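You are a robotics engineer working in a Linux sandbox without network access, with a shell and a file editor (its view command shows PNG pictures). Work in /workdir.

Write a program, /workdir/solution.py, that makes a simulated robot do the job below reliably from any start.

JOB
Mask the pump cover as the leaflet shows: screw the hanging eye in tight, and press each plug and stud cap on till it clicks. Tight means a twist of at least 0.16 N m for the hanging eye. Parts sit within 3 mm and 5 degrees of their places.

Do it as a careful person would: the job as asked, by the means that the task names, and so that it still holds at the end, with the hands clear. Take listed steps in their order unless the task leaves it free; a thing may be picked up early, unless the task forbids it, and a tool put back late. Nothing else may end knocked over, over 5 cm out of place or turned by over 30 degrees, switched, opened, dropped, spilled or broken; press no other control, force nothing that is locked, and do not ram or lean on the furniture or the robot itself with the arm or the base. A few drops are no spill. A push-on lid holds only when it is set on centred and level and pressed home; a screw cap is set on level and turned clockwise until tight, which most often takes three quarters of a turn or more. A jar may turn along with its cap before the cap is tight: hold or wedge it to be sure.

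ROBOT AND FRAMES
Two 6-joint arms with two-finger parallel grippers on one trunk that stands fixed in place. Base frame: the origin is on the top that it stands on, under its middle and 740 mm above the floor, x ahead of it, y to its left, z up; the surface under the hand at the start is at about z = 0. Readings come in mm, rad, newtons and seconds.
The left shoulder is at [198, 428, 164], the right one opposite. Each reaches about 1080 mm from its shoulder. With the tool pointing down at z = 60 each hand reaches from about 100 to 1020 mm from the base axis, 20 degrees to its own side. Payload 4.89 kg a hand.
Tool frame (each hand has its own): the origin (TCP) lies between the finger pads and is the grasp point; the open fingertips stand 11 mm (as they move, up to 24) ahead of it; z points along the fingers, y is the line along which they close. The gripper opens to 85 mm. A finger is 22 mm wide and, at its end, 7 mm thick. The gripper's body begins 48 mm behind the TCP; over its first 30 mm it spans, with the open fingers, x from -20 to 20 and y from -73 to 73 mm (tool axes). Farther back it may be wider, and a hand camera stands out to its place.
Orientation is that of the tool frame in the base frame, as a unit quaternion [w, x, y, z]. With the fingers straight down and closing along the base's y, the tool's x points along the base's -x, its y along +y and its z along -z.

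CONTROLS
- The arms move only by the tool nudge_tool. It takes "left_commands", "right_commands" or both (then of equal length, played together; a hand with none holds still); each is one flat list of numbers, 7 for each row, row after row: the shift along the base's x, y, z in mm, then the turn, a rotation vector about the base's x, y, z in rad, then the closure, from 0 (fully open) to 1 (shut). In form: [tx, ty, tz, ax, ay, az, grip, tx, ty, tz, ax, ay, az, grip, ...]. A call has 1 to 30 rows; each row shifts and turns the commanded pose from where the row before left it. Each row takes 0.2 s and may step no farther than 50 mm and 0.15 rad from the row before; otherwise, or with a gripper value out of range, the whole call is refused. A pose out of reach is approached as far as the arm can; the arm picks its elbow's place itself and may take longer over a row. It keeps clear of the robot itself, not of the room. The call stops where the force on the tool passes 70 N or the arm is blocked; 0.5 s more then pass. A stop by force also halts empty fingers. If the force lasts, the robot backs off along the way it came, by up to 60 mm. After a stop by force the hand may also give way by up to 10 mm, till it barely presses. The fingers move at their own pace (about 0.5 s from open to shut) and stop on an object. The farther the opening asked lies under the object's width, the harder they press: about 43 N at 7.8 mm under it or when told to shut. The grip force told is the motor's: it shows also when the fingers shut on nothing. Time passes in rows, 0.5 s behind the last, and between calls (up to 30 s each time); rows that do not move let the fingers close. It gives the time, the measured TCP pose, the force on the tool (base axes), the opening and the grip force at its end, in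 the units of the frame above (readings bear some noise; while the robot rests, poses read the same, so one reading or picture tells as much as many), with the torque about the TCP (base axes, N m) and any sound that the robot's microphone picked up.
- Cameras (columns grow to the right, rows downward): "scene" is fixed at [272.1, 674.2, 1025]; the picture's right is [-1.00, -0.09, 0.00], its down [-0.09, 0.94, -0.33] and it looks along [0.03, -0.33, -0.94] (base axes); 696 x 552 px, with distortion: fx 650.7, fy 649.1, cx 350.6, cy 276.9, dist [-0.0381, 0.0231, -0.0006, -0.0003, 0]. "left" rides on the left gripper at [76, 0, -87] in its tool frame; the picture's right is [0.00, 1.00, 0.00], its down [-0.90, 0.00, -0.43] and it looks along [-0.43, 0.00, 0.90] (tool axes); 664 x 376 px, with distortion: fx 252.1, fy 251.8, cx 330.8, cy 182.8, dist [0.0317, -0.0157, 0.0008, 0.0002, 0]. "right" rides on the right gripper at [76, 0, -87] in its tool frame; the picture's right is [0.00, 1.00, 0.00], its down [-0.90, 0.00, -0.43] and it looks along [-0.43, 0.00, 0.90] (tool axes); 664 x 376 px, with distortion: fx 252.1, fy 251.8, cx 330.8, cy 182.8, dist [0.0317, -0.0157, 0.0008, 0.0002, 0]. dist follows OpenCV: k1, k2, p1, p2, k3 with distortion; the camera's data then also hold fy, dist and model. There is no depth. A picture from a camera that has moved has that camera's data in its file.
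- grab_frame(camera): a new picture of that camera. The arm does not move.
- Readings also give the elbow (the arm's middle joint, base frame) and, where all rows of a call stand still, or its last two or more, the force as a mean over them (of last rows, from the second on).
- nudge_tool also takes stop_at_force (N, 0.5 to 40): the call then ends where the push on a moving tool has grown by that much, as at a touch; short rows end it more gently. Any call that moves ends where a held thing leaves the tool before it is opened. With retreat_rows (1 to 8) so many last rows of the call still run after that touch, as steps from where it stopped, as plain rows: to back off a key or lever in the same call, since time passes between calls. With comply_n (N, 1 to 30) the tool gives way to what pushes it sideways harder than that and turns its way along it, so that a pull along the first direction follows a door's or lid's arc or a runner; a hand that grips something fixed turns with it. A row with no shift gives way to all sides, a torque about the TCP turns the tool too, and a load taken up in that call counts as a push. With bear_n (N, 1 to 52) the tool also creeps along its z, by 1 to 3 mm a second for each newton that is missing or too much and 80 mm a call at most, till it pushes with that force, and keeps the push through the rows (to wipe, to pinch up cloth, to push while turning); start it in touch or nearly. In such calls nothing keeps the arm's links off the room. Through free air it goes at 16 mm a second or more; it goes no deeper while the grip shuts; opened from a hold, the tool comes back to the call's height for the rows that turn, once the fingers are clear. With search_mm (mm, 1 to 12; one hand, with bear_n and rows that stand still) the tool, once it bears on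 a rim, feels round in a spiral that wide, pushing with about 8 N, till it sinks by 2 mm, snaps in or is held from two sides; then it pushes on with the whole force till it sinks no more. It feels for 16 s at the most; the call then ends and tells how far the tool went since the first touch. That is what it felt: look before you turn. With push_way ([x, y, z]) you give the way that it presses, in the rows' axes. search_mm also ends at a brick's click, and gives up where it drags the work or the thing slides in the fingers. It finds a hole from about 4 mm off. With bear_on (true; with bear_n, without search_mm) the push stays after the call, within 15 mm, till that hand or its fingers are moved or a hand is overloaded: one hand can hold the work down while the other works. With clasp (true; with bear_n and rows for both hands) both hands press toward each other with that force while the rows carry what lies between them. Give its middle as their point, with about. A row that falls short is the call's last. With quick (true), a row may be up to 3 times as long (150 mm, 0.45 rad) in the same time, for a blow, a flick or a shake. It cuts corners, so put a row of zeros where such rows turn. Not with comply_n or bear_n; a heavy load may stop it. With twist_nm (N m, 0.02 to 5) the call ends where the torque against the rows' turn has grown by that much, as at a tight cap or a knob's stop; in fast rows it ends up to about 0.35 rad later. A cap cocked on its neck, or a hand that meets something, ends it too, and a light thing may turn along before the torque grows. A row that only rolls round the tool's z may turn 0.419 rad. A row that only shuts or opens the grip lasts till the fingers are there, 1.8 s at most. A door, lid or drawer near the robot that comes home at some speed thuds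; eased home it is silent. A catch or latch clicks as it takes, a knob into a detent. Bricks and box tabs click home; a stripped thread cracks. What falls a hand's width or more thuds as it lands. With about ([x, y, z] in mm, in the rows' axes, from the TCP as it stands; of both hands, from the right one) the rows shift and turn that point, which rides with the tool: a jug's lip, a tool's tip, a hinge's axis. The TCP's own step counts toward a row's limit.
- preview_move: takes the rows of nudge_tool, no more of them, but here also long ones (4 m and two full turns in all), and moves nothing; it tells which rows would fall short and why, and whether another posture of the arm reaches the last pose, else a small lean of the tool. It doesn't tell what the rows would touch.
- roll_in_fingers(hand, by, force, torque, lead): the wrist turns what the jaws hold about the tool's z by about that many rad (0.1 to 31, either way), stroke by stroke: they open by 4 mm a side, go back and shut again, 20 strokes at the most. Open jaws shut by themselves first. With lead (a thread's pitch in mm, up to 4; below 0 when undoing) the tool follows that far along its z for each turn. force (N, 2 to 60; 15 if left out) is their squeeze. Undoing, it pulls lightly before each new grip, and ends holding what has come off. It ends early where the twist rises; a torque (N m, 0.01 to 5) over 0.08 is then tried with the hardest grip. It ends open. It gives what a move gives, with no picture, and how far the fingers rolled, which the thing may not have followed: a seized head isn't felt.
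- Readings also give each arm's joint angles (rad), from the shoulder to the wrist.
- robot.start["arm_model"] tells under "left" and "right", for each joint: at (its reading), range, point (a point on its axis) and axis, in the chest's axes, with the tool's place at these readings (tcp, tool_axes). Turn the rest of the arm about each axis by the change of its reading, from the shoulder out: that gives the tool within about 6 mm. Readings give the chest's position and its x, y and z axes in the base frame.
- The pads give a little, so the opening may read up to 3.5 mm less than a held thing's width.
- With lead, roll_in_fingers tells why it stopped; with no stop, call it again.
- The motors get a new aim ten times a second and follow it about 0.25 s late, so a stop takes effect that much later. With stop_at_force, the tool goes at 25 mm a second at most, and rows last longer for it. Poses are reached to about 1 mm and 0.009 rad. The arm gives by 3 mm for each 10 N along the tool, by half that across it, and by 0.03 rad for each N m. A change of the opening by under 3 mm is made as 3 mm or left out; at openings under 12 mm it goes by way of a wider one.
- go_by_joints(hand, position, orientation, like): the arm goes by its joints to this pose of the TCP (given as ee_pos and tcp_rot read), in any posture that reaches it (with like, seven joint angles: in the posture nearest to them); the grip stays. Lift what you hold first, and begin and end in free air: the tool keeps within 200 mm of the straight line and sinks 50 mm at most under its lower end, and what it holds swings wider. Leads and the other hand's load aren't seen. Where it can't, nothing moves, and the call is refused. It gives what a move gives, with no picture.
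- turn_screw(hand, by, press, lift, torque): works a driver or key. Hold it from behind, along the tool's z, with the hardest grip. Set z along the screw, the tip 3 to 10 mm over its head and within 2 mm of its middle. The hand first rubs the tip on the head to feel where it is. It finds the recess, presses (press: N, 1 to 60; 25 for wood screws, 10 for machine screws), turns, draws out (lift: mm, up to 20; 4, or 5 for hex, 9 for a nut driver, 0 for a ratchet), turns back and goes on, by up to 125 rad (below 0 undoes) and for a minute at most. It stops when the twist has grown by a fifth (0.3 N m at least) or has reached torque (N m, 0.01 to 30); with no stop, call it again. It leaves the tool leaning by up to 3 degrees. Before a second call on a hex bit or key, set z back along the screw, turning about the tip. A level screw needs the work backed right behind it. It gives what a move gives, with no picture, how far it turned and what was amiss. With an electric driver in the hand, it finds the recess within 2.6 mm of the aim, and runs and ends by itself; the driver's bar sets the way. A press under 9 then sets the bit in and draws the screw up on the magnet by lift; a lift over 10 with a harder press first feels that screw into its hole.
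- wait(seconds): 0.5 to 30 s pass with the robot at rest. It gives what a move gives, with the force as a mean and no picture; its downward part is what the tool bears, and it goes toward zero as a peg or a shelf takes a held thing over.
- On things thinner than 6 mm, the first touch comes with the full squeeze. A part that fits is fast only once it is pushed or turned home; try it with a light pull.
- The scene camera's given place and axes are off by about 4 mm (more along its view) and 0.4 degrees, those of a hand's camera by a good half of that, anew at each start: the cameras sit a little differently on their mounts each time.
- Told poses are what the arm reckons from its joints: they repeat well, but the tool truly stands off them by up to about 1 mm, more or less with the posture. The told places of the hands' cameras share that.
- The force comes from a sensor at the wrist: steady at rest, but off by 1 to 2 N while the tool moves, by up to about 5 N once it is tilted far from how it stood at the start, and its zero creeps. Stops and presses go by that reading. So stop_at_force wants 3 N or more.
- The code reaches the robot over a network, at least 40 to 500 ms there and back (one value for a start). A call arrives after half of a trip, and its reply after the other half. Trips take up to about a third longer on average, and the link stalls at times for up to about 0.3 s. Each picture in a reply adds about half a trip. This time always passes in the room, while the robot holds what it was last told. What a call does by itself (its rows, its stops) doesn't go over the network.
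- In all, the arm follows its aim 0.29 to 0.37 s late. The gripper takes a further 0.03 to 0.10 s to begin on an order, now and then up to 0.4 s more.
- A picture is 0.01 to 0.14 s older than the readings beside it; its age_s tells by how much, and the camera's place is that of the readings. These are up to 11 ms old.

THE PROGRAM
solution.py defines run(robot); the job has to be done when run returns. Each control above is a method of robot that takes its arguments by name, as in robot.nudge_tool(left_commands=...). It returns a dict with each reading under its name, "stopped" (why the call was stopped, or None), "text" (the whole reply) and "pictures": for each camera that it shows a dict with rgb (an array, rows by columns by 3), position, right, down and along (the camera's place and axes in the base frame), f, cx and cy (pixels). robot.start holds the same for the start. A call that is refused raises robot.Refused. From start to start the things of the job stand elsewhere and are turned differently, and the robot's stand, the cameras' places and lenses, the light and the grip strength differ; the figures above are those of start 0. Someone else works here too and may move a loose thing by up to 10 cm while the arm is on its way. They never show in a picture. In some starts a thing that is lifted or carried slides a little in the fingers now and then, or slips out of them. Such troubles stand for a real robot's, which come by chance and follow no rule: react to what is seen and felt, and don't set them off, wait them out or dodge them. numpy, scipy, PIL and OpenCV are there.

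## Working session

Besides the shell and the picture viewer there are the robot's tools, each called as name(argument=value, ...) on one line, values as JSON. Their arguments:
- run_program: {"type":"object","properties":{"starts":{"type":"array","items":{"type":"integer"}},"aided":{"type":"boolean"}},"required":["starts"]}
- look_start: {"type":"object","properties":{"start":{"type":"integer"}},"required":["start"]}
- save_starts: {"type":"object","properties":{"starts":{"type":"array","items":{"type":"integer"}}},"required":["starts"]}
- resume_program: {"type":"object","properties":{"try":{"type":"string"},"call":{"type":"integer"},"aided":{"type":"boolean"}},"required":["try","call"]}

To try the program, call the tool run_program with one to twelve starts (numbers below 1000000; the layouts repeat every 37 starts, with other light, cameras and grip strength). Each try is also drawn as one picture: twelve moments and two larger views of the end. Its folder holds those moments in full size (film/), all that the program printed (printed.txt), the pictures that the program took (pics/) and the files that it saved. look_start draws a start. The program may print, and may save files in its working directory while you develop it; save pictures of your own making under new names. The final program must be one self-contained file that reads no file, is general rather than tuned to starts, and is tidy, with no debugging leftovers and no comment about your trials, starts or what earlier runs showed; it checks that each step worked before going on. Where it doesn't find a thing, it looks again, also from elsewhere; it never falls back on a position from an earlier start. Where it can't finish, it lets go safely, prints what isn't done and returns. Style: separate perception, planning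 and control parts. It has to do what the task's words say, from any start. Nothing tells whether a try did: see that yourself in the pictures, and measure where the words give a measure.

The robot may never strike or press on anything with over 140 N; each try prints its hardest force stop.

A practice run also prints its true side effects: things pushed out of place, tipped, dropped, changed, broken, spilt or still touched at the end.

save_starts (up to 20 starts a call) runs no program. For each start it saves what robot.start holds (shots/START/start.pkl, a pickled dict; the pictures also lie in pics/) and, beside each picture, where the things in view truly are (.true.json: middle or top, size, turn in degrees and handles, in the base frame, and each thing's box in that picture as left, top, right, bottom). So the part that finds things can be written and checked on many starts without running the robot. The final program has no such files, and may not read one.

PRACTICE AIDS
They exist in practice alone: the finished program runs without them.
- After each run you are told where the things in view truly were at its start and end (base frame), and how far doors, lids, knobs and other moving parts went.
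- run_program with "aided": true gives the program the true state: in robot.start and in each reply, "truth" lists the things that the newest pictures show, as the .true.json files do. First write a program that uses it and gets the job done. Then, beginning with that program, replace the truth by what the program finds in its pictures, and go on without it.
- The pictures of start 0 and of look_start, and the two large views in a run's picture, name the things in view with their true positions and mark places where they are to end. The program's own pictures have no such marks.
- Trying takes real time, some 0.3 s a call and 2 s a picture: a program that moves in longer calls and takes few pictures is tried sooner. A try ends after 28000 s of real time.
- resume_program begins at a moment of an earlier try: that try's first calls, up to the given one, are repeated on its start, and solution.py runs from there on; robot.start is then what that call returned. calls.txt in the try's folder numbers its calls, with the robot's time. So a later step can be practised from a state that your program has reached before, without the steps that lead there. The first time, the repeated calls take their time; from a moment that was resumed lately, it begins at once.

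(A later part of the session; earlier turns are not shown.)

View /workdir/tmp/a.png

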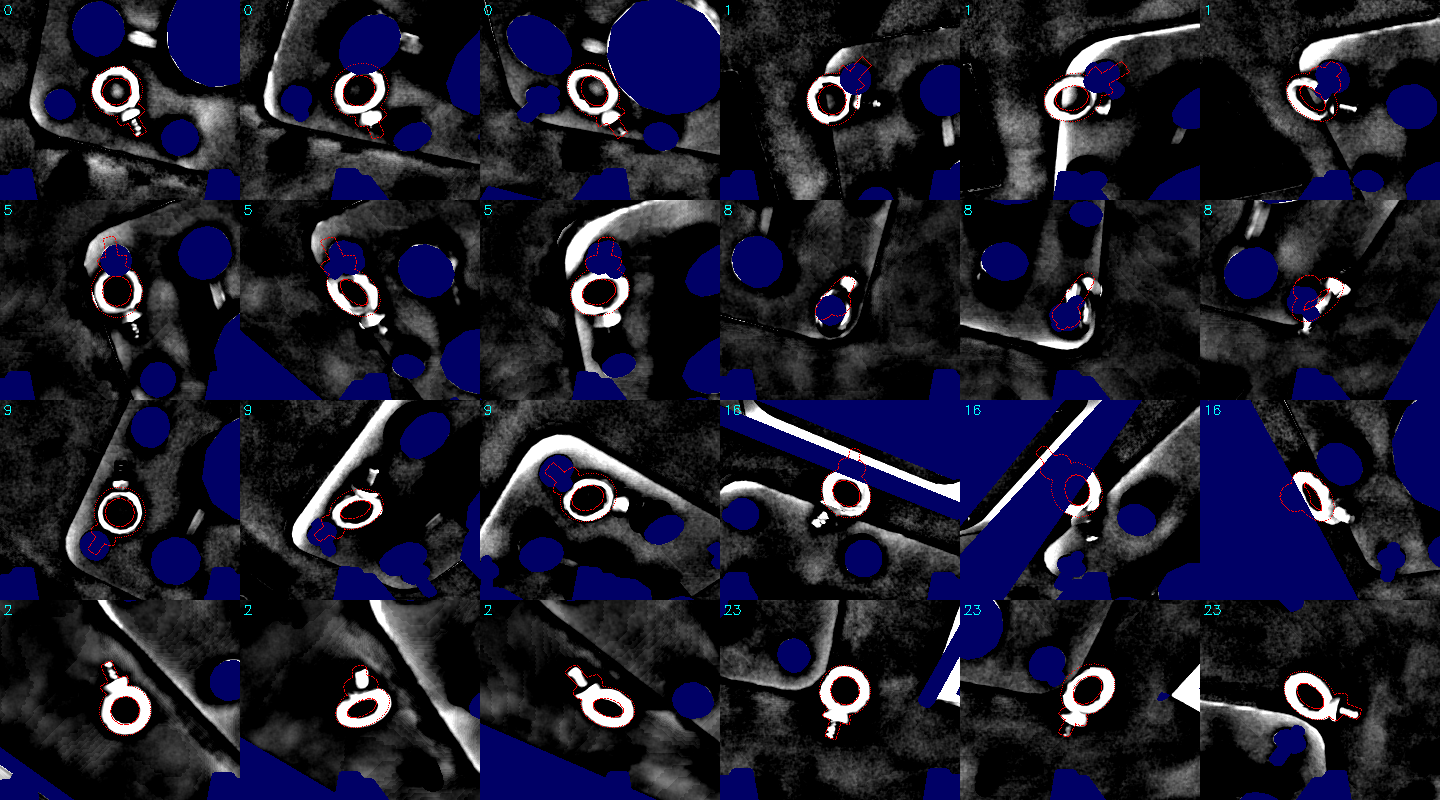

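```bash
cd /workdir && ls dev/src && wc -l dev/src/*.py && cat dev/src/26_parts.py
```

```text
00_head.py
10_models.py
20_view.py
22_search.py
24_fit.py
26_parts.py
28_scene.py
30_motion.py
32_plan.py
34_planner.py
40_arm.py
44_worker.py
50_job.py
   182 dev/src/00_head.py
   226 dev/src/10_models.py
   113 dev/src/20_view.py
   176 dev/src/22_search.py
   158 dev/src/24_fit.py
   129 dev/src/26_parts.py
   173 dev/src/28_scene.py
   146 dev/src/30_motion.py
   204 dev/src/32_plan.py
   111 dev/src/34_planner.py
   136 dev/src/40_arm.py
   235 dev/src/44_worker.py
   188 dev/src/50_job.py
  2177 total
# ======================================================================================
# Perception: the loose parts
# ======================================================================================

SUPPORTS = (0.0, BOARD[2], BLOCK[2])    # the heights of what a part may rest on


def sloped(azimuth, slope):
    return heading(azimuth) * np.cos(slope) + UP * np.sin(slope)


def lying_pose(kind, place, azimuth, support=0.0):
    """A part on its side, with its top end toward the azimuth."""
    return Pose(at_height(place, support + kind.rest_height), axes_from(sloped(azimuth, kind.rest_slope)))


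def excess_light(view, plain):
    """By how much each pixel is brighter than the plain pixels about it."""
    light, gaps = view.shade("light"), cv2.dilate((~plain).astype(np.uint8), np.ones((3, 3)))
    ground = cv2.inpaint((np.nan_to_num(light[::4, ::4]) * 10).astype(np.uint8), gaps[::4, ::4].copy(), 2, cv2.INPAINT_NS)
    ground = cv2.medianBlur(ground, int(14 * view.focal[0] / max(view.camera.p[2], 120)) | 1)
    return light - cv2.resize(ground, light.shape[::-1]).astype(np.float32) / 10


def steel_image(view, hidden, holders, cover):
    """From 0 to 1, how like steel each pixel is: brighter than the bench or the cover's plate about it, or paler than wood."""
    coloured = cv2.dilate(sum(view.shade(kind.colour) > 0.5 for kind in COLOURED).astype(np.uint8), np.ones((5, 5))) > 0
    searched = (view.clear > 0) & (view.covered_by(view.links + hidden + moved(COVER_BRIGHT, cover), 1) == 0)
    if not searched.any():
        return np.full(searched.shape, np.nan, np.float32)
    yellow = view.shade("yellow") - np.quantile(view.shade("yellow")[searched], 0.3)
    unlike_wood = np.clip((0.24 - yellow) / 0.09, 0, 1)
    plain = searched & (unlike_wood > 0.5)
    on_cover, raised = (view.covered_by(moved(solids, cover), 1) > 0 for solids in (COVER_SOLIDS, COVER_SOLIDS[1:]))
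    excess = np.where(on_cover, excess_light(view, plain & on_cover & ~raised), excess_light(view, plain & ~on_cover))
    steel = np.clip(excess / 1.3, 0, 1) * unlike_wood
    wood = searched & (cv2.erode(view.covered_by(holders), np.ones((5, 5))) > 0)
    if wood.any() and np.median(yellow[wood]) > 0.15:
        steel[wood] = np.clip((0.85 - yellow[wood] / np.median(yellow[wood])) / 0.3, 0, 1)
    return np.where(searched, steel * ~coloured, np.nan).astype(np.float32)


def rough_pose(images, kind, seed):
    """The pose near a seed in which a part matches best: (score, pose)."""
    ways = [UP] + [sloped(a, rad(s)) for s, count in ((0, 14), (30, 14), (60, 8)) for a in around(count)]
    if kind is EYE:
        places = np.vstack([grid(at_height(seed, z), 14 + z / 3, 5) for z in range(7, 56, 7)])
        rings = best_matches(images, ring_pattern(), places, np.array([axes_from(way) for way in ways]) @ turn(-EY * np.pi / 2), 6, 12)
        starts = [best_matches(images, part_pattern(kind), ring.p[None], ring.R @ turn(np.outer(around(20), EX)))[0] for ring in rings]
    else:
        places = np.vstack([grid(at_height(seed, kind.rest_height + z), 15, 5) for z in (0, 6, 12, 21, 36)])
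        core = Pattern(kind.colour, np.array([(r * s, 45 * s) for s in heading(around(8)) for r in (0, 4)]))
        middles = np.array([pose.p for pose in best_matches(images, core, places, np.eye(3)[None], 12)])
        starts = best_matches(images, part_pattern(kind, 3), middles, np.array([axes_from(s * way) for way in ways for s in (-1, 1)]), 4, 16)
    lying = np.array([lying_pose(kind, seed, a).R for a in around(24)])
    starts += best_matches(images, part_pattern(kind, 3), grid(at_height(seed, kind.rest_height), 15, 3), lying)
    spread = np.array([2, 2, 2, 0.15, 0.15, 0.15])
    return max((climb(images, part_pattern(kind), pose, spread) for pose in starts), key=lambda pair: pair[0])


def resting(kind, pose, solids):
    """The stable pose that is close to this one; None if there is none. Near the solids a part may lean."""
    balls, slope = part_balls(kind), np.arcsin(np.clip(pose.axis[2], -1, 1))
    alone = all((solid.distance(pose(balls[:, :3])) - balls[:, 3]).min() > 5 for solid in solids)
    height_slack, slope_slack = (4.0, rad(15)) if alone else (2.5, rad(6))
    if kind is not EYE and abs(slope) > np.pi / 2 - slope_slack:
        return Pose(pose.p, axes_from(UP * np.sign(slope)))
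    for support in SUPPORTS:
        lying = lying_pose(kind, pose.p, azimuth_of(pose.axis), support)
        if (abs(lying.p[2] - pose.p[2]) < height_slack and abs(slope - kind.rest_slope) < slope_slack
                and (kind is not EYE or abs(pose.R[2, 1]) < 1.2 * slope_slack)):
            return lying
    return None


def seam_depth(views, pose):
    """How clearly the dark seam near a cap's closed end shows where this pose has it."""
    heights, valleys = CAP_SEAM + np.arange(-2, 2.1, 0.25), []
    for view in views:
        arc = CAP.radius_at(CAP_SEAM) * heading(azimuth_of(pose.local(view.camera.p)) + np.linspace(-0.9, 0.9, 13))
        light = view.sample(view.shade("light"), view.project(pose(heights[:, None, None] * UP + arc)))
        valleys.append(np.nan_to_num((light[:-10] + light[10:]) / 2 - light[5:-5]).clip(-0.3, 0.3).mean(1))
    return float(np.mean(valleys, 0).max())


def end_for_end(pose):
    return pose @ Pose(np.zeros(3), turn(EX * np.pi))


def fit_any_way(views, kind, pose, hiders):
    """Fits a part from a rough pose, either end first; if that fits badly, then also from the ways it may rest there."""
    def best_from(starts):
        fits = [fit_freely(views, kind, start, (3.5, 3, 2, 1.5), hiders) for start in starts]
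        return max(fits, key=lambda fit: fit.support + (1.5 * seam_depth(views, fit.pose) if kind is CAP else 0))

    fit = best_from([pose] if kind is EYE else [pose, end_for_end(pose)])
    if kind is not EYE and fit.support < 0.6:
        ways = [UP, -UP] + [sloped(azimuth, kind.rest_slope) for azimuth in around(8)]
        fit = best_from([fit.pose] + [Pose(fit.pose.p, axes_from(way)) for way in ways])
    return fit


def find_parts(images, kind, hiders, within):
    """The parts of a kind at the places that within accepts, best first; images maps views to how like it each pixel is."""
    views, found, tried = list(images), [], []
    for _ in range(16):
        seeds = [seed for seed in blob_places(images, kind.rest_height + 5, 150 if kind is EYE else 110)
                 if within(seed) and all(norm(seed - other) > 12 for other in tried)]
        if not seeds:
            break
        seed = max(seeds, key=lambda s: sum(np.exp(-norm(s - other) / 10) for other in seeds))
        score, pose = rough_pose(images, kind, seed)
        enough = score > (0.25 if kind is EYE else 0.4)
        if not enough or norm(pose.p - seed) > 12:
            tried.append(seed)
        if enough:
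            fit = fit_any_way(views, kind, pose, hiders)
            found.append(Part(kind, resting(kind, fit.pose, hiders) or fit.pose, fit.support, score))
            for view, image in images.items():
                image *= 1 - view.covered_by(found[-1].solids(), 1)
    return sorted(found, key=lambda part: -part.likeness)


def still_there(view, part, hiders):
    """Whether a picture shows a part where it was found; true also if too little of it is in sight."""
    fit = fit_freely([view], part.kind, part.pose, (2.5, 1.5), hiders, 1.0, 0.04)
    return fit.seen < 30 or (fit.support > 0.45 * part.support and fit.pose.gap(part.pose)[0] < 3)
```

```bash
cd /workdir && cat dev/src/00_head.py dev/src/10_models.py dev/src/20_view.py
```

```text
"""Mask a pump cover: hanging eye, large plug, two small plugs, four stud caps, in that order.

The arm nearer to the cover looks the bench over with its hand camera, and calibrates that camera
on the cover. It takes each part with a slanted hand, turns it upright and stands it in its seat.
Then it comes from above, to screw the eye tight or to press a plug or cap till it snaps.
Lengths are in mm and angles in rad; places are in the base frame unless said otherwise.
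"""
from contextlib import contextmanager
from dataclasses import dataclass, field, replace
from functools import cached_property, lru_cache
from itertools import islice, product

import cv2
import numpy as np
from numpy.linalg import norm
from scipy.ndimage import map_coordinates
from scipy.optimize import least_squares
from scipy.spatial.transform import Rotation


class Failure(Exception):
    """A step that did not work out."""


# ======================================================================================
# Geometry
# ======================================================================================

EX, EY, UP = np.eye(3)
rad = np.radians


def unit(v):
    v = np.asarray(v, float)
    return v / np.maximum(norm(v, axis=-1, keepdims=True), 1e-12)


def dot(a, b):
    return (a * b).sum(-1)


def turn(vector):
    return Rotation.from_rotvec(vector).as_matrix()


def turn_vector(matrix):
    return Rotation.from_matrix(matrix).as_rotvec()


def heading(azimuth):
    return np.stack([np.cos(azimuth), np.sin(azimuth), np.zeros_like(azimuth, float)], -1)


def azimuth_of(v):
    return float(np.arctan2(v[1], v[0]))


def angle_between(a, b):
    return float(np.arccos(np.clip(unit(a) @ unit(b), -1, 1)))


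def around(count):
    return np.arange(count) * 2 * np.pi / count


def at_height(point, z):
    return np.array([point[0], point[1], z], float)


def axes_from(z, y=None):
    """Axes with the given z, and with y as near as may be to the given one (level if none)."""
    z = unit(z)
    if y is None:
        y = np.cross(UP, z) if abs(z[2]) < 0.999 else EY
    x = unit(np.cross(y, z))
    return np.column_stack([x, np.cross(z, x), z])


def pointing_down(azimuth, tilt=0.0):
    """Tool axes with the camera's side toward azimuth; a positive tilt swings the fingers that way."""
    return axes_from(-UP, np.cross(-UP, heading(azimuth))) @ turn(EY * tilt)


@dataclass(frozen=True, eq=False)
class Pose:
    """A place with axes, or a row of many."""
    p: np.ndarray
    R: np.ndarray = field(default_factory=lambda: np.eye(3))

    @staticmethod
    def row(poses):
        return Pose(np.reshape([pose.p for pose in poses], (-1, 3)), np.reshape([pose.R for pose in poses], (-1, 3, 3)))

    def __getitem__(self, index):
        return Pose(self.p[index], self.R[index])

    def __matmul__(self, other):
        return Pose(self.p + (self.R @ other.p[..., None])[..., 0], self.R @ other.R)

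    def __call__(self, points):
        return np.asarray(points, float) @ self.R.T + self.p

    def local(self, points):
        return (np.asarray(points, float) - self.p) @ self.R

    def inverse(self):
        back = np.swapaxes(self.R, -1, -2)
        return Pose(-(back @ self.p[..., None])[..., 0], back)

    def shifted(self, shift):
        return Pose(self.p + shift, self.R)

    def stepped(self, step):
        """Moved by a shift and a turn vector, both along its own axes."""
        return self @ Pose(np.asarray(step[:3], float), turn(step[3:6]))

    def toward(self, other, share):
        swing = turn_vector(other.R @ self.R.T)
        return Pose(self.p + share * (other.p - self.p), turn(share * swing) @ self.R)

    def gap(self, other):
        return norm(other.p - self.p), norm(turn_vector(other.R @ self.R.T))

    @property
    def axis(self):
        return self.R[..., 2]


def flat_pose(x, y, yaw, z=0.0):
    return Pose(np.array([x, y, z], float), turn(UP * yaw))


def prism_distance(local, half, radius):
    q = np.abs(local) - half
    side = (np.hypot(np.maximum(q[..., 0], 0), np.maximum(q[..., 1], 0))
            + np.minimum(np.maximum(q[..., 0], q[..., 1]), 0) - radius)
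    return np.hypot(np.maximum(side, 0), np.maximum(q[..., 2], 0)) + np.minimum(np.maximum(side, q[..., 2]), 0)


@dataclass(frozen=True, eq=False)
class Solid:
    """A prism along its own z with a rounded rectangle as its section: a box, a rod or a plate."""
    pose: Pose
    half: tuple
    radius: float = 0.0
    margin: float = 0.0     # that a hand has to keep from it

    def moved(self, pose):
        return replace(self, pose=pose @ self.pose)

    def distance(self, points):
        return prism_distance(self.pose.local(points), self.half, self.radius)

    @cached_property
    def corners(self):
        rim = [np.sign(d) * self.half + self.radius * d for d in heading(around(12) + 0.1)]
        return self.pose([p + UP * z for p in rim for z in (-self.half[2], self.half[2])])


def moved(solids, pose):
    return [solid.moved(pose) for solid in solids]


def shunned(solids, margin):
    return [replace(solid, margin=margin) for solid in solids]


def box(xs, ys, zs, radius=0.0):
    spans = np.array([xs, ys, zs], float)
    half = np.abs(spans[:, 1] - spans[:, 0]) / 2 - [radius, radius, 0]
    return Solid(Pose(spans.mean(1)), tuple(half), radius)


def rod(start, end, radius):
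    start, end = np.asarray(start, float), np.asarray(end, float)
    return Solid(Pose((start + end) / 2, axes_from(end - start)), (0, 0, norm(end - start) / 2), radius)


def pillar(x, y, top, radius):
    return rod((x, y, 0), (x, y, top), radius)


# ======================================================================================
# Shapes of the things and of the robot
# ======================================================================================

@dataclass(frozen=True)
class Kind:
    """A sort of part. Its z axis points up when it is fitted; its origin is its (ring's) middle."""
    name: str
    profile: tuple      # (height, radius) from the lower end up
    colour: str
    rest_slope: float = 0.0     # of its axis, as it lies on its side
    rest_height: float = 0.0    # of its origin, as it lies on its side

    @property
    def foot(self):
        return -self.profile[0][0]

    @property
    def top(self):
        return RING_RADIUS + RING_TUBE if self is EYE else self.profile[-1][0]

    @property
    def girth(self):
        return 2 * (self.top if self is EYE else max(radius for _, radius in self.profile))

    def radius_at(self, height):
        return float(np.interp(height, *np.transpose(self.profile)))


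RING_RADIUS, RING_TUBE = 14.0, 3.9      # the eye's ring lies in its own y-z plane
THREAD_PITCH = 1.25
EYE = Kind("hanging eye", ((-35, 4), (-22.1, 4), (-22, 10), (-19, 9.6), (-16, 7.8), (-14, 5.5)), "steel", rad(-10), 6.6)
LARGE_PLUG = Kind("large plug", ((-16.5, 14.3), (15.5, 19.0), (16.5, 18.2)), "red", rad(8), 16.5)
SMALL_PLUG = Kind("small plug", ((-15.4, 5.45), (14.4, 9.55), (15.4, 8.75)), "blue", rad(7.6), 7.4)
CAP = Kind("stud cap", ((-14.25, 6.85), (11.0, 6.85), (14.25, 4.85)), "green", 0.0, 7.0)
CAP_SEAM = 6.5      # the height of a thin dark line round the cap
COLOURED = (LARGE_PLUG, SMALL_PLUG, CAP)


@dataclass(frozen=True)
class Seat:
    """Where a part goes, in the cover's frame."""
    kind: Kind
    mouth: tuple    # the middle of the bore's rim or of the stud's tip
    depth: float    # how far past the mouth the part's lower end comes by its own weight
    entry: float    # how far the hand leads it in
    travel: float = 1.0     # from where it comes by its weight to home


STUDS = [(x, y) for x in (-86, 86) for y in (-51, 51)]
EYE_SEAT = Seat(EYE, (0, 52, 30), 7.0, 6.0, 5.0)
SEATS = ([EYE_SEAT, Seat(LARGE_PLUG, (0, -12, 50), 12.5, 9.0)]
         + [Seat(SMALL_PLUG, (x, 0, 38), 10.5, 7.0) for x in (-68, 68)]
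         + [Seat(CAP, (x, y, 35), 18.3, 9.0) for x, y in STUDS])

# The cover's machined edges as (x, y, z, radius), and its plate as (half length, half width, height).
COVER_CIRCLES = ([(0, -12, 50, r) for r in (16.4, 29.4)] + [(0, 52, 30, r) for r in (3.3, 11.5)]
                 + [(x, 0, 38, r) for x in (-68, 68) for r in (6.8, 15.0)] + [(x, y, 15, 10.1) for x, y in STUDS])
COVER_BORES = COVER_CIRCLES[0:8:2]
COVER_PLATE = (109.5, 74.5, 11.5)
COVER_BOSSES = [pillar(0, -12, 50, 29), pillar(0, 52, 30, 11), pillar(-68, 0, 38, 14.5), pillar(68, 0, 38, 14.5)]
COVER_STUDS = [pillar(x, y, 35, 4) for x, y in STUDS]
COVER_SOLIDS = ([box((-110, 110), (-75, 75), (0, 12), 16), box((-68, 68), (-5, 5), (0, 26))]
                + COVER_BOSSES + COVER_STUDS + [pillar(x, y, 15, 10) for x, y in STUDS])
COVER_BRIGHT = COVER_STUDS + [rod((x, y, z - 1), (x, y, z), r) for x, y, z, r in COVER_CIRCLES]

# The leaflet's sheet leans back toward its own +y; its origin is the middle of its foot.
SHEET_HALF_WIDTH, SHEET_RISE = 210.0, np.array([0, 134.0, 265.0])
LEAFLET_SOLIDS = [Solid(Pose(SHEET_RISE / 2, axes_from(SHEET_RISE)), (1, SHEET_HALF_WIDTH, norm(SHEET_RISE) / 2), 6),
                  box((-200, 200), (70, 195), (0, 130)), box((-200, 200), (20, 195), (0, 30))]

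# The wooden holders as (half length, half width, height), with their holes or pegs as (x, y, radius).
BLOCK, BLOCK_HOLES = (65.0, 62.5, 21.0), [(-35, -25, 16.5), (-35, 35, 4.5), (30, -30, 7.5), (30, 30, 7.5)]
BOARD, BOARD_PEGS = (60.0, 60.0, 12.0), [(x, y, 3) for x in (-30, 30) for y in (-30, 30)]
BLOCK_SOLIDS = [box((-BLOCK[0], BLOCK[0]), (-BLOCK[1], BLOCK[1]), (0, BLOCK[2]))]
BOARD_SOLIDS = ([box((-BOARD[0], BOARD[0]), (-BOARD[1], BOARD[1]), (0, BOARD[2]))]
                + [pillar(x, y, 21, r) for x, y, r in BOARD_PEGS])

BENCH = box((-3000, 3000), (-3000, 3000), (-100, 0))
POST_SOLIDS = ([pillar(0, 0, 50, 53), box((-105, 62), (-45, 45), (45, 105), 25), rod((-15, 0, 60), (-55, 0, 300), 28)]
               + shunned([rod((-55, 0, 300), (-170, 0, 1000), 28)], 33))

FULL_OPENING = 85.3
PAD_HALF_WIDTH = 11.0
CAMERA_IN_TOOL = Pose(np.array([76.0, 0, -87.0]), axes_from((-0.4305, 0, 0.9026), (-0.9026, 0, -0.4305)))
CAMERA_SLANT = rad(25.5)


def tip_reach(opening):
    """How far the fingertips stand ahead of the TCP; they swing on links of 57 mm."""
    return 24.3 - 57.15 * (1 - np.sqrt(1 - (opening / 114.3 - 0.094) ** 2))


@lru_cache(maxsize=None)
def finger_solids(opening):
    """What the fingers hide from the hand's camera, in the tool frame."""
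    tip, solids = tip_reach(opening), []
    for side in (-1, 1):
        inner = side * opening / 2
        solids += [box((-11, 11), (inner, inner + side * 7.5), (tip - 38, tip)),
                   box((-8, 8), (inner + side * 7, inner + side * 14), (tip - 38, tip - 1)),
                   box((-15, 15), (inner + side, inner + side * 27), (tip - 54, tip - 32))]
        for root, thick in ((14, 11), (58 + opening / 9, 11)):
            link = rod((0, inner + side * (10 if root < 20 else 22), tip - 42), (0, side * root, -66), thick)
            solids.append(replace(link, half=(0, 9, link.half[2])))
    return solids + [box((-20, 20), (-42, 42), (-70, -52))]


@lru_cache(maxsize=None)
def hand_balls(opening):
    """The hand as balls (x, y, z, radius) in the tool frame: tight at the pads, generous farther back."""
    tip, balls = tip_reach(opening), []
    for side in (-1, 1):
        inner = opening / 2
        balls += [(x, side * (inner + y), tip - z, 0) for x in np.linspace(-11, 11, 7) for y in (0, 3.5, 7)
                  for z in (0, 3.5, 7, 11, 15, 20, 26, 32) if abs(x) == 11 or y != 3.5 or z == 0]
        balls += [(x, side * (inner + 9.5), tip - z, 4) for x in (-4, 4) for z in (10, 15, 20, 26, 32)]
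        balls += [(x, side * (inner + y), tip - 45, 13) for x in (-5, 5) for y in (8, 18)]
        for share in (0.33, 0.66, 1):
            y, z = (inner + 18) * (1 - share) + (54 + opening / 7) * share, (tip - 45) * (1 - share) - (62 + opening / 4) * share
            balls += [(x, side * y, z, 14) for x in (-7, 7)]
        balls += [(0, side * 18, -70, 26), (-44, side * 8, -92, 18), (-44, side * 8, -109, 18)]
    balls += [(0, 0, -z, 45) for z in (118, 145, 175, 205, 240)] + [(84, 0, -98, 26), (55, 0, -113, 14)]
    return np.array(balls, float)


@lru_cache(maxsize=None)
def part_balls(kind):
    """A part as balls (x, y, z, radius) in its own frame."""
    low, high = kind.profile[0][0], kind.profile[-1][0]
    heights = np.linspace(low + kind.radius_at(low), high - kind.radius_at(high), 6)
    balls = [(0, 0, h, kind.radius_at(h)) for h in heights]
    if kind is EYE:
        balls += [(0, RING_RADIUS * c, RING_RADIUS * s, RING_TUBE) for c, s, _ in heading(around(20))]
    return np.array(balls, float)


@dataclass(eq=False)
class Part:
    kind: Kind
    pose: Pose
    support: float = 0.0    # how much of its outline the pictures bear out, from 0 to 1
    likeness: float = 0.0   # how well they show its colour and shape, from 0 to 1

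    @property
    def clear(self):
        """Whether the pictures leave little doubt about it."""
        return self.support + self.likeness > 0.75 if self.kind is EYE else self.support > 0.6

    def solids(self):
        pose, kind = self.pose, self.kind
        if kind is EYE:
            pieces = [((-RING_TUBE, 0, 0), (RING_TUBE, 0, 0), kind.top), (-22 * UP, -15 * UP, 10), (-35 * UP, -22 * UP, 4)]
        else:
            cuts = np.linspace(-kind.foot, kind.top, 2 if kind is CAP else 4)
            pieces = [(a * UP, b * UP, max(kind.radius_at(a), kind.radius_at(b - 1))) for a, b in zip(cuts, cuts[1:])]
        return [rod(*piece).moved(pose) for piece in pieces]


class Chain:
    """Kinematics of one arm, with the elbow up and the wrist ahead. The left arm mirrors the right."""
    UPPER, FORE, OFFSET, WRIST, TOOL = 425.0, 392.0, 134.0, 100.0, 242.1

    def __init__(self, side, start):
        model = start["arm_model"][side]
        self.side, self.shoulder = side, np.add(model["point"][0], start["chest position"])
        self.mirror = np.array([1.0, 1.0 if side == "right" else -1.0, 1.0])
        self.limits = np.delete(model["range"], 2, axis=0) + [0.06, -0.06]
        self.limits[4] = 0.4, np.pi - 0.4

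    def frames(self, q):
        """For rows of joint angles: the tool's poses, and each link as (start, end, radius)."""
        pan, lift, bend, pitch, yaw, roll = np.atleast_2d(q).T[..., None]
        ahead = heading(pan[:, 0])
        side = np.cross(UP, ahead)
        elbow = self.UPPER * (np.sin(lift) * ahead + np.cos(lift) * UP)
        wrist = elbow + self.FORE * (np.sin(lift + bend) * ahead + np.cos(lift + bend) * UP)
        dip = lift + bend - pitch
        out = np.cos(dip) * ahead - np.sin(dip) * UP
        z = np.sin(yaw) * np.cross(side, out) + np.cos(yaw) * side
        x = -np.cos(roll) * out - np.sin(roll) * np.cross(z, out)
        knee = wrist + self.OFFSET * side
        hub = knee + self.WRIST * out
        links = [(0 * side - 150 * UP, 0 * side - 90 * UP, 72), (0 * side - 90 * UP, 0 * side + 20 * UP, 62),
                 (0 * side, 158 * side, 62), (138 * side, elbow + 138 * side, 54), (elbow + 150 * side, elbow, 60),
                 (elbow + 7 * side, wrist + 7 * side, 42), (wrist - 13 * side, knee, 44),
                 (knee - 10 * out, hub + 10 * out, 44), (hub - 20 * z, hub, 44)]
        m = self.mirror
        axes = np.stack([x, np.cross(z, x), z], -1) * m[:, None] * m
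        links = [(self.shoulder + a * m, self.shoulder + b * m, r) for a, b, r in links]
        return Pose(self.shoulder + (hub + self.TOOL * z) * m, axes), links

    def pose(self, q):
        return self.frames(q)[0][0]

    def joints(self, pose):
        """The joint angles for a tool pose or a row of them, whatever their limits. Out of reach the elbow is straight."""
        m = self.mirror
        x, _, z = np.moveaxis(pose.R * m[:, None] * m, -1, 0)
        hub = (pose.p - self.shoulder) * m - self.TOOL * z
        pan = np.arctan2(hub[..., 1], hub[..., 0]) - np.arcsin(self.OFFSET / np.maximum(norm(hub[..., :2], axis=-1), self.OFFSET))
        ahead = heading(pan)
        dip = np.arctan2(-dot(z, ahead), -z[..., 2])
        out = np.cos(dip)[..., None] * ahead - np.sin(dip)[..., None] * UP
        wrist = hub - self.WRIST * out
        reach, rise = dot(wrist, ahead), wrist[..., 2]
        bend = np.arccos(np.clip((reach ** 2 + rise ** 2 - self.UPPER ** 2 - self.FORE ** 2) / (2 * self.UPPER * self.FORE), -1, 1))
        lift = np.arctan2(reach, rise) - np.arctan2(self.FORE * np.sin(bend), self.UPPER + self.FORE * np.cos(bend))
        yaw = np.arccos(np.clip(dot(z, np.cross(UP, ahead)), -1, 1))
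        return np.stack([pan, lift, bend, lift + bend - dip, yaw, np.arctan2(-dot(x, np.cross(z, out)), -dot(x, out))], -1)

    def allowed(self, q):
        """Which rows of joint angles lie within the limits and clear of the singular postures."""
        q = np.atleast_2d(q)
        lift, fore = q[:, 1], q[:, 1] + q[:, 2]
        ahead = self.UPPER * np.sin(lift) + self.FORE * np.sin(fore) + self.WRIST * np.cos(fore - q[:, 3])
        return ((q >= self.limits[:, 0]) & (q <= self.limits[:, 1])).all(1) & (ahead > 70) & (q[:, 2] > 0.3)

    def solids(self, q):
        """The arm as solids, from its base out."""
        tools, links = self.frames(q)
        hand = [box((-60, 105), (-80, 80), (-125, -55)), box((-22, 22), (-80, 80), (-55, 25)), rod(-242 * UP, -120 * UP, 45)]
        rods = [rod(a[0] - r * unit(b[0] - a[0]), b[0] + r * unit(b[0] - a[0]), r) for a, b, r in links]
        return shunned(rods + moved(hand, tools[0]), 6)


# ======================================================================================
# Perception: pictures
# ======================================================================================

def share(excess, brightness, low, high):
    """How far a colour's excess, as a share of the brightness, has come from low to high."""
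    return np.clip((excess / (brightness + 20) - low) / (high - low), 0, 1)


# Ways to read a picture. The tints are linear, for finding edges exactly; the others are for searching.
SHADES = {
    "red tint": lambda r, g, b: (r + b - 2 * g) / 12,
    "green tint": lambda r, g, b: (2 * g - r - b) / 12,
    "blue tint": lambda r, g, b: np.maximum(b - g, 0) / 6,
    "red": lambda r, g, b: share(np.minimum(r + b - 2 * g, r - g), r, 0.15, 0.45),
    "green": lambda r, g, b: share(g - np.maximum(r, b), g, 0.05, 0.3),
    "blue": lambda r, g, b: share(np.minimum(b - g, (b - r) * 0.7), b, 0.1, 0.33),
    "wood": lambda r, g, b: share(np.minimum(r - b, 2.5 * (g - b)), r, 0.15, 0.35) * np.clip((r - g) / 10, 0, 1),
    "light": lambda r, g, b: 4 * np.log((r + g + b) / 3 + 15),
    "yellow": lambda r, g, b: np.log((g + 5) / (b + 5)),
    "paper": lambda r, g, b: 1.5 * np.log(np.minimum(g, b) + 15),
    "steel": lambda r, g, b: 3 * np.log(b + 15) + 5 * np.log((b + 15) / (np.maximum(r, b) + 15)).clip(-9, -0.15),
}


class Mount:
    """How a camera truly sits, as a small step (shift, turn) from its told place."""
    SPREAD = np.array([2.5, 2.5, 2.5, rad(0.25), rad(0.25), rad(0.25)])

    def __init__(self):
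        self.step = np.zeros(6)


class View:
    """A picture of a hand's camera, with the tool's pose, its opening and the arm's lower links at that moment."""

    def __init__(self, picture, mount, tool, opening, links=()):
        self.rgb, self.mount, self.tool, self.opening, self.links = picture["rgb"], mount, tool, opening, list(links)
        self.told = Pose(np.array(picture["position"], float), axes_from(picture["along"], picture["down"]))
        self.focal = np.array([picture["f"], picture.get("fy", picture["f"])], float)
        self.centre = np.array([picture["cx"], picture["cy"]], float) - 0.5
        self.distortion = np.array(picture.get("dist", np.zeros(5)), float)
        self._shades = {}

    @property
    def camera(self):
        return self.told.stepped(self.mount.step)

    def project(self, points, camera=None):
        camera, points = camera or self.camera, np.asarray(points)
        precision = np.result_type(points, np.float32)
        across, down, depth = camera.R.T.astype(precision) @ (points.reshape(-1, 3) - camera.p.astype(precision)).T
        x, y = (np.where(depth > 1, offset / np.maximum(depth, 1), 2).clip(-2, 2) for offset in (across, down))
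        k1, k2, p1, p2, k3 = self.distortion.tolist()
        r2 = np.minimum(x * x + y * y, 2.6)
        gain = 1 + r2 * (k1 + r2 * (k2 + r2 * k3)) + 2 * (p2 * x + p1 * y)
        (fx, fy), (cx, cy) = self.focal.tolist(), self.centre.tolist()
        return np.stack([(x * gain + p2 * r2) * fx + cx, (y * gain + p1 * r2) * fy + cy], -1).reshape(*points.shape[:-1], 2)

    def rays(self, pixels):
        matrix = np.array([[self.focal[0], 0, self.centre[0]], [0, self.focal[1], self.centre[1]], [0, 0, 1]])
        flat = cv2.undistortPoints(np.asarray(pixels, float).reshape(-1, 1, 2), matrix, self.distortion).reshape(-1, 2)
        return unit(np.c_[flat, np.ones(len(flat))] @ self.camera.R.T)

    def on_level(self, pixels, z):
        """Where the rays of these pixels meet a level plane."""
        rays, eye = self.rays(pixels), self.camera.p
        return eye + rays * ((z - eye[2]) / np.minimum(rays[:, 2:], -1e-3))

    def scale(self, point):
        """Pixels to the mm at a point."""
        return self.focal[0] / max(self.camera.local(point)[2], 1.0)

    @staticmethod
    def sample(image, pixels):
        flat = np.asarray(pixels, np.float32).reshape(-1, 2)
        rows = np.pad(flat, ((0, 1024 - len(flat) % 1024), (0, 0))).reshape(-1, 1024, 2)
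        values = cv2.remap(image, rows, None, cv2.INTER_LINEAR, borderMode=cv2.BORDER_REPLICATE)
        return values.reshape(-1, *image.shape[2:])[:len(flat)].reshape(np.shape(pixels)[:-1] + image.shape[2:])

    def covered_by(self, solids, grow=0):
        """A mask of the pixels that these solids cover."""
        mask, camera = np.zeros(self.rgb.shape[:2], np.uint8), self.camera
        for solid in solids:
            corners = solid.corners[camera.local(solid.corners)[:, 2] > 10]
            if len(corners) > 2:
                cv2.fillConvexPoly(mask, cv2.convexHull(np.round(self.project(corners, camera)).astype(np.int32)), 1)
        return cv2.dilate(mask, cv2.getStructuringElement(cv2.MORPH_ELLIPSE, (2 * grow + 1,) * 2))

    @cached_property
    def clear(self):
        """1 where the picture shows the room rather than the hand's own fingers."""
        mask = np.ones(self.rgb.shape[:2], np.float32)
        mask -= self.covered_by([solid.moved(self.tool) for solid in finger_solids(round(self.opening))], 2)
        mask[:2], mask[-2:], mask[:, :2], mask[:, -2:] = 0, 0, 0, 0
        return mask

    def shows(self, points):
        return self.sample(self.clear, self.project(points)) > 0.99

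    def faces(self, point):
        """Whether a point lies in the picture, or not far outside of it."""
        across, down, depth = self.camera.local(point)
        return depth > 30 and abs(across) < 1.8 * depth and abs(down) < 1.2 * depth

    def shade(self, name):
        """The picture in one of the SHADES; not a number where the fingers are."""
        if name not in self._shades:
            red, green, blue = cv2.split(cv2.GaussianBlur(self.rgb.astype(np.float32), (0, 0), 0.6))
            self._shades[name] = np.where(self.clear > 0, SHADES[name](red, green, blue), np.nan).astype(np.float32)
        return self._shades[name]
```

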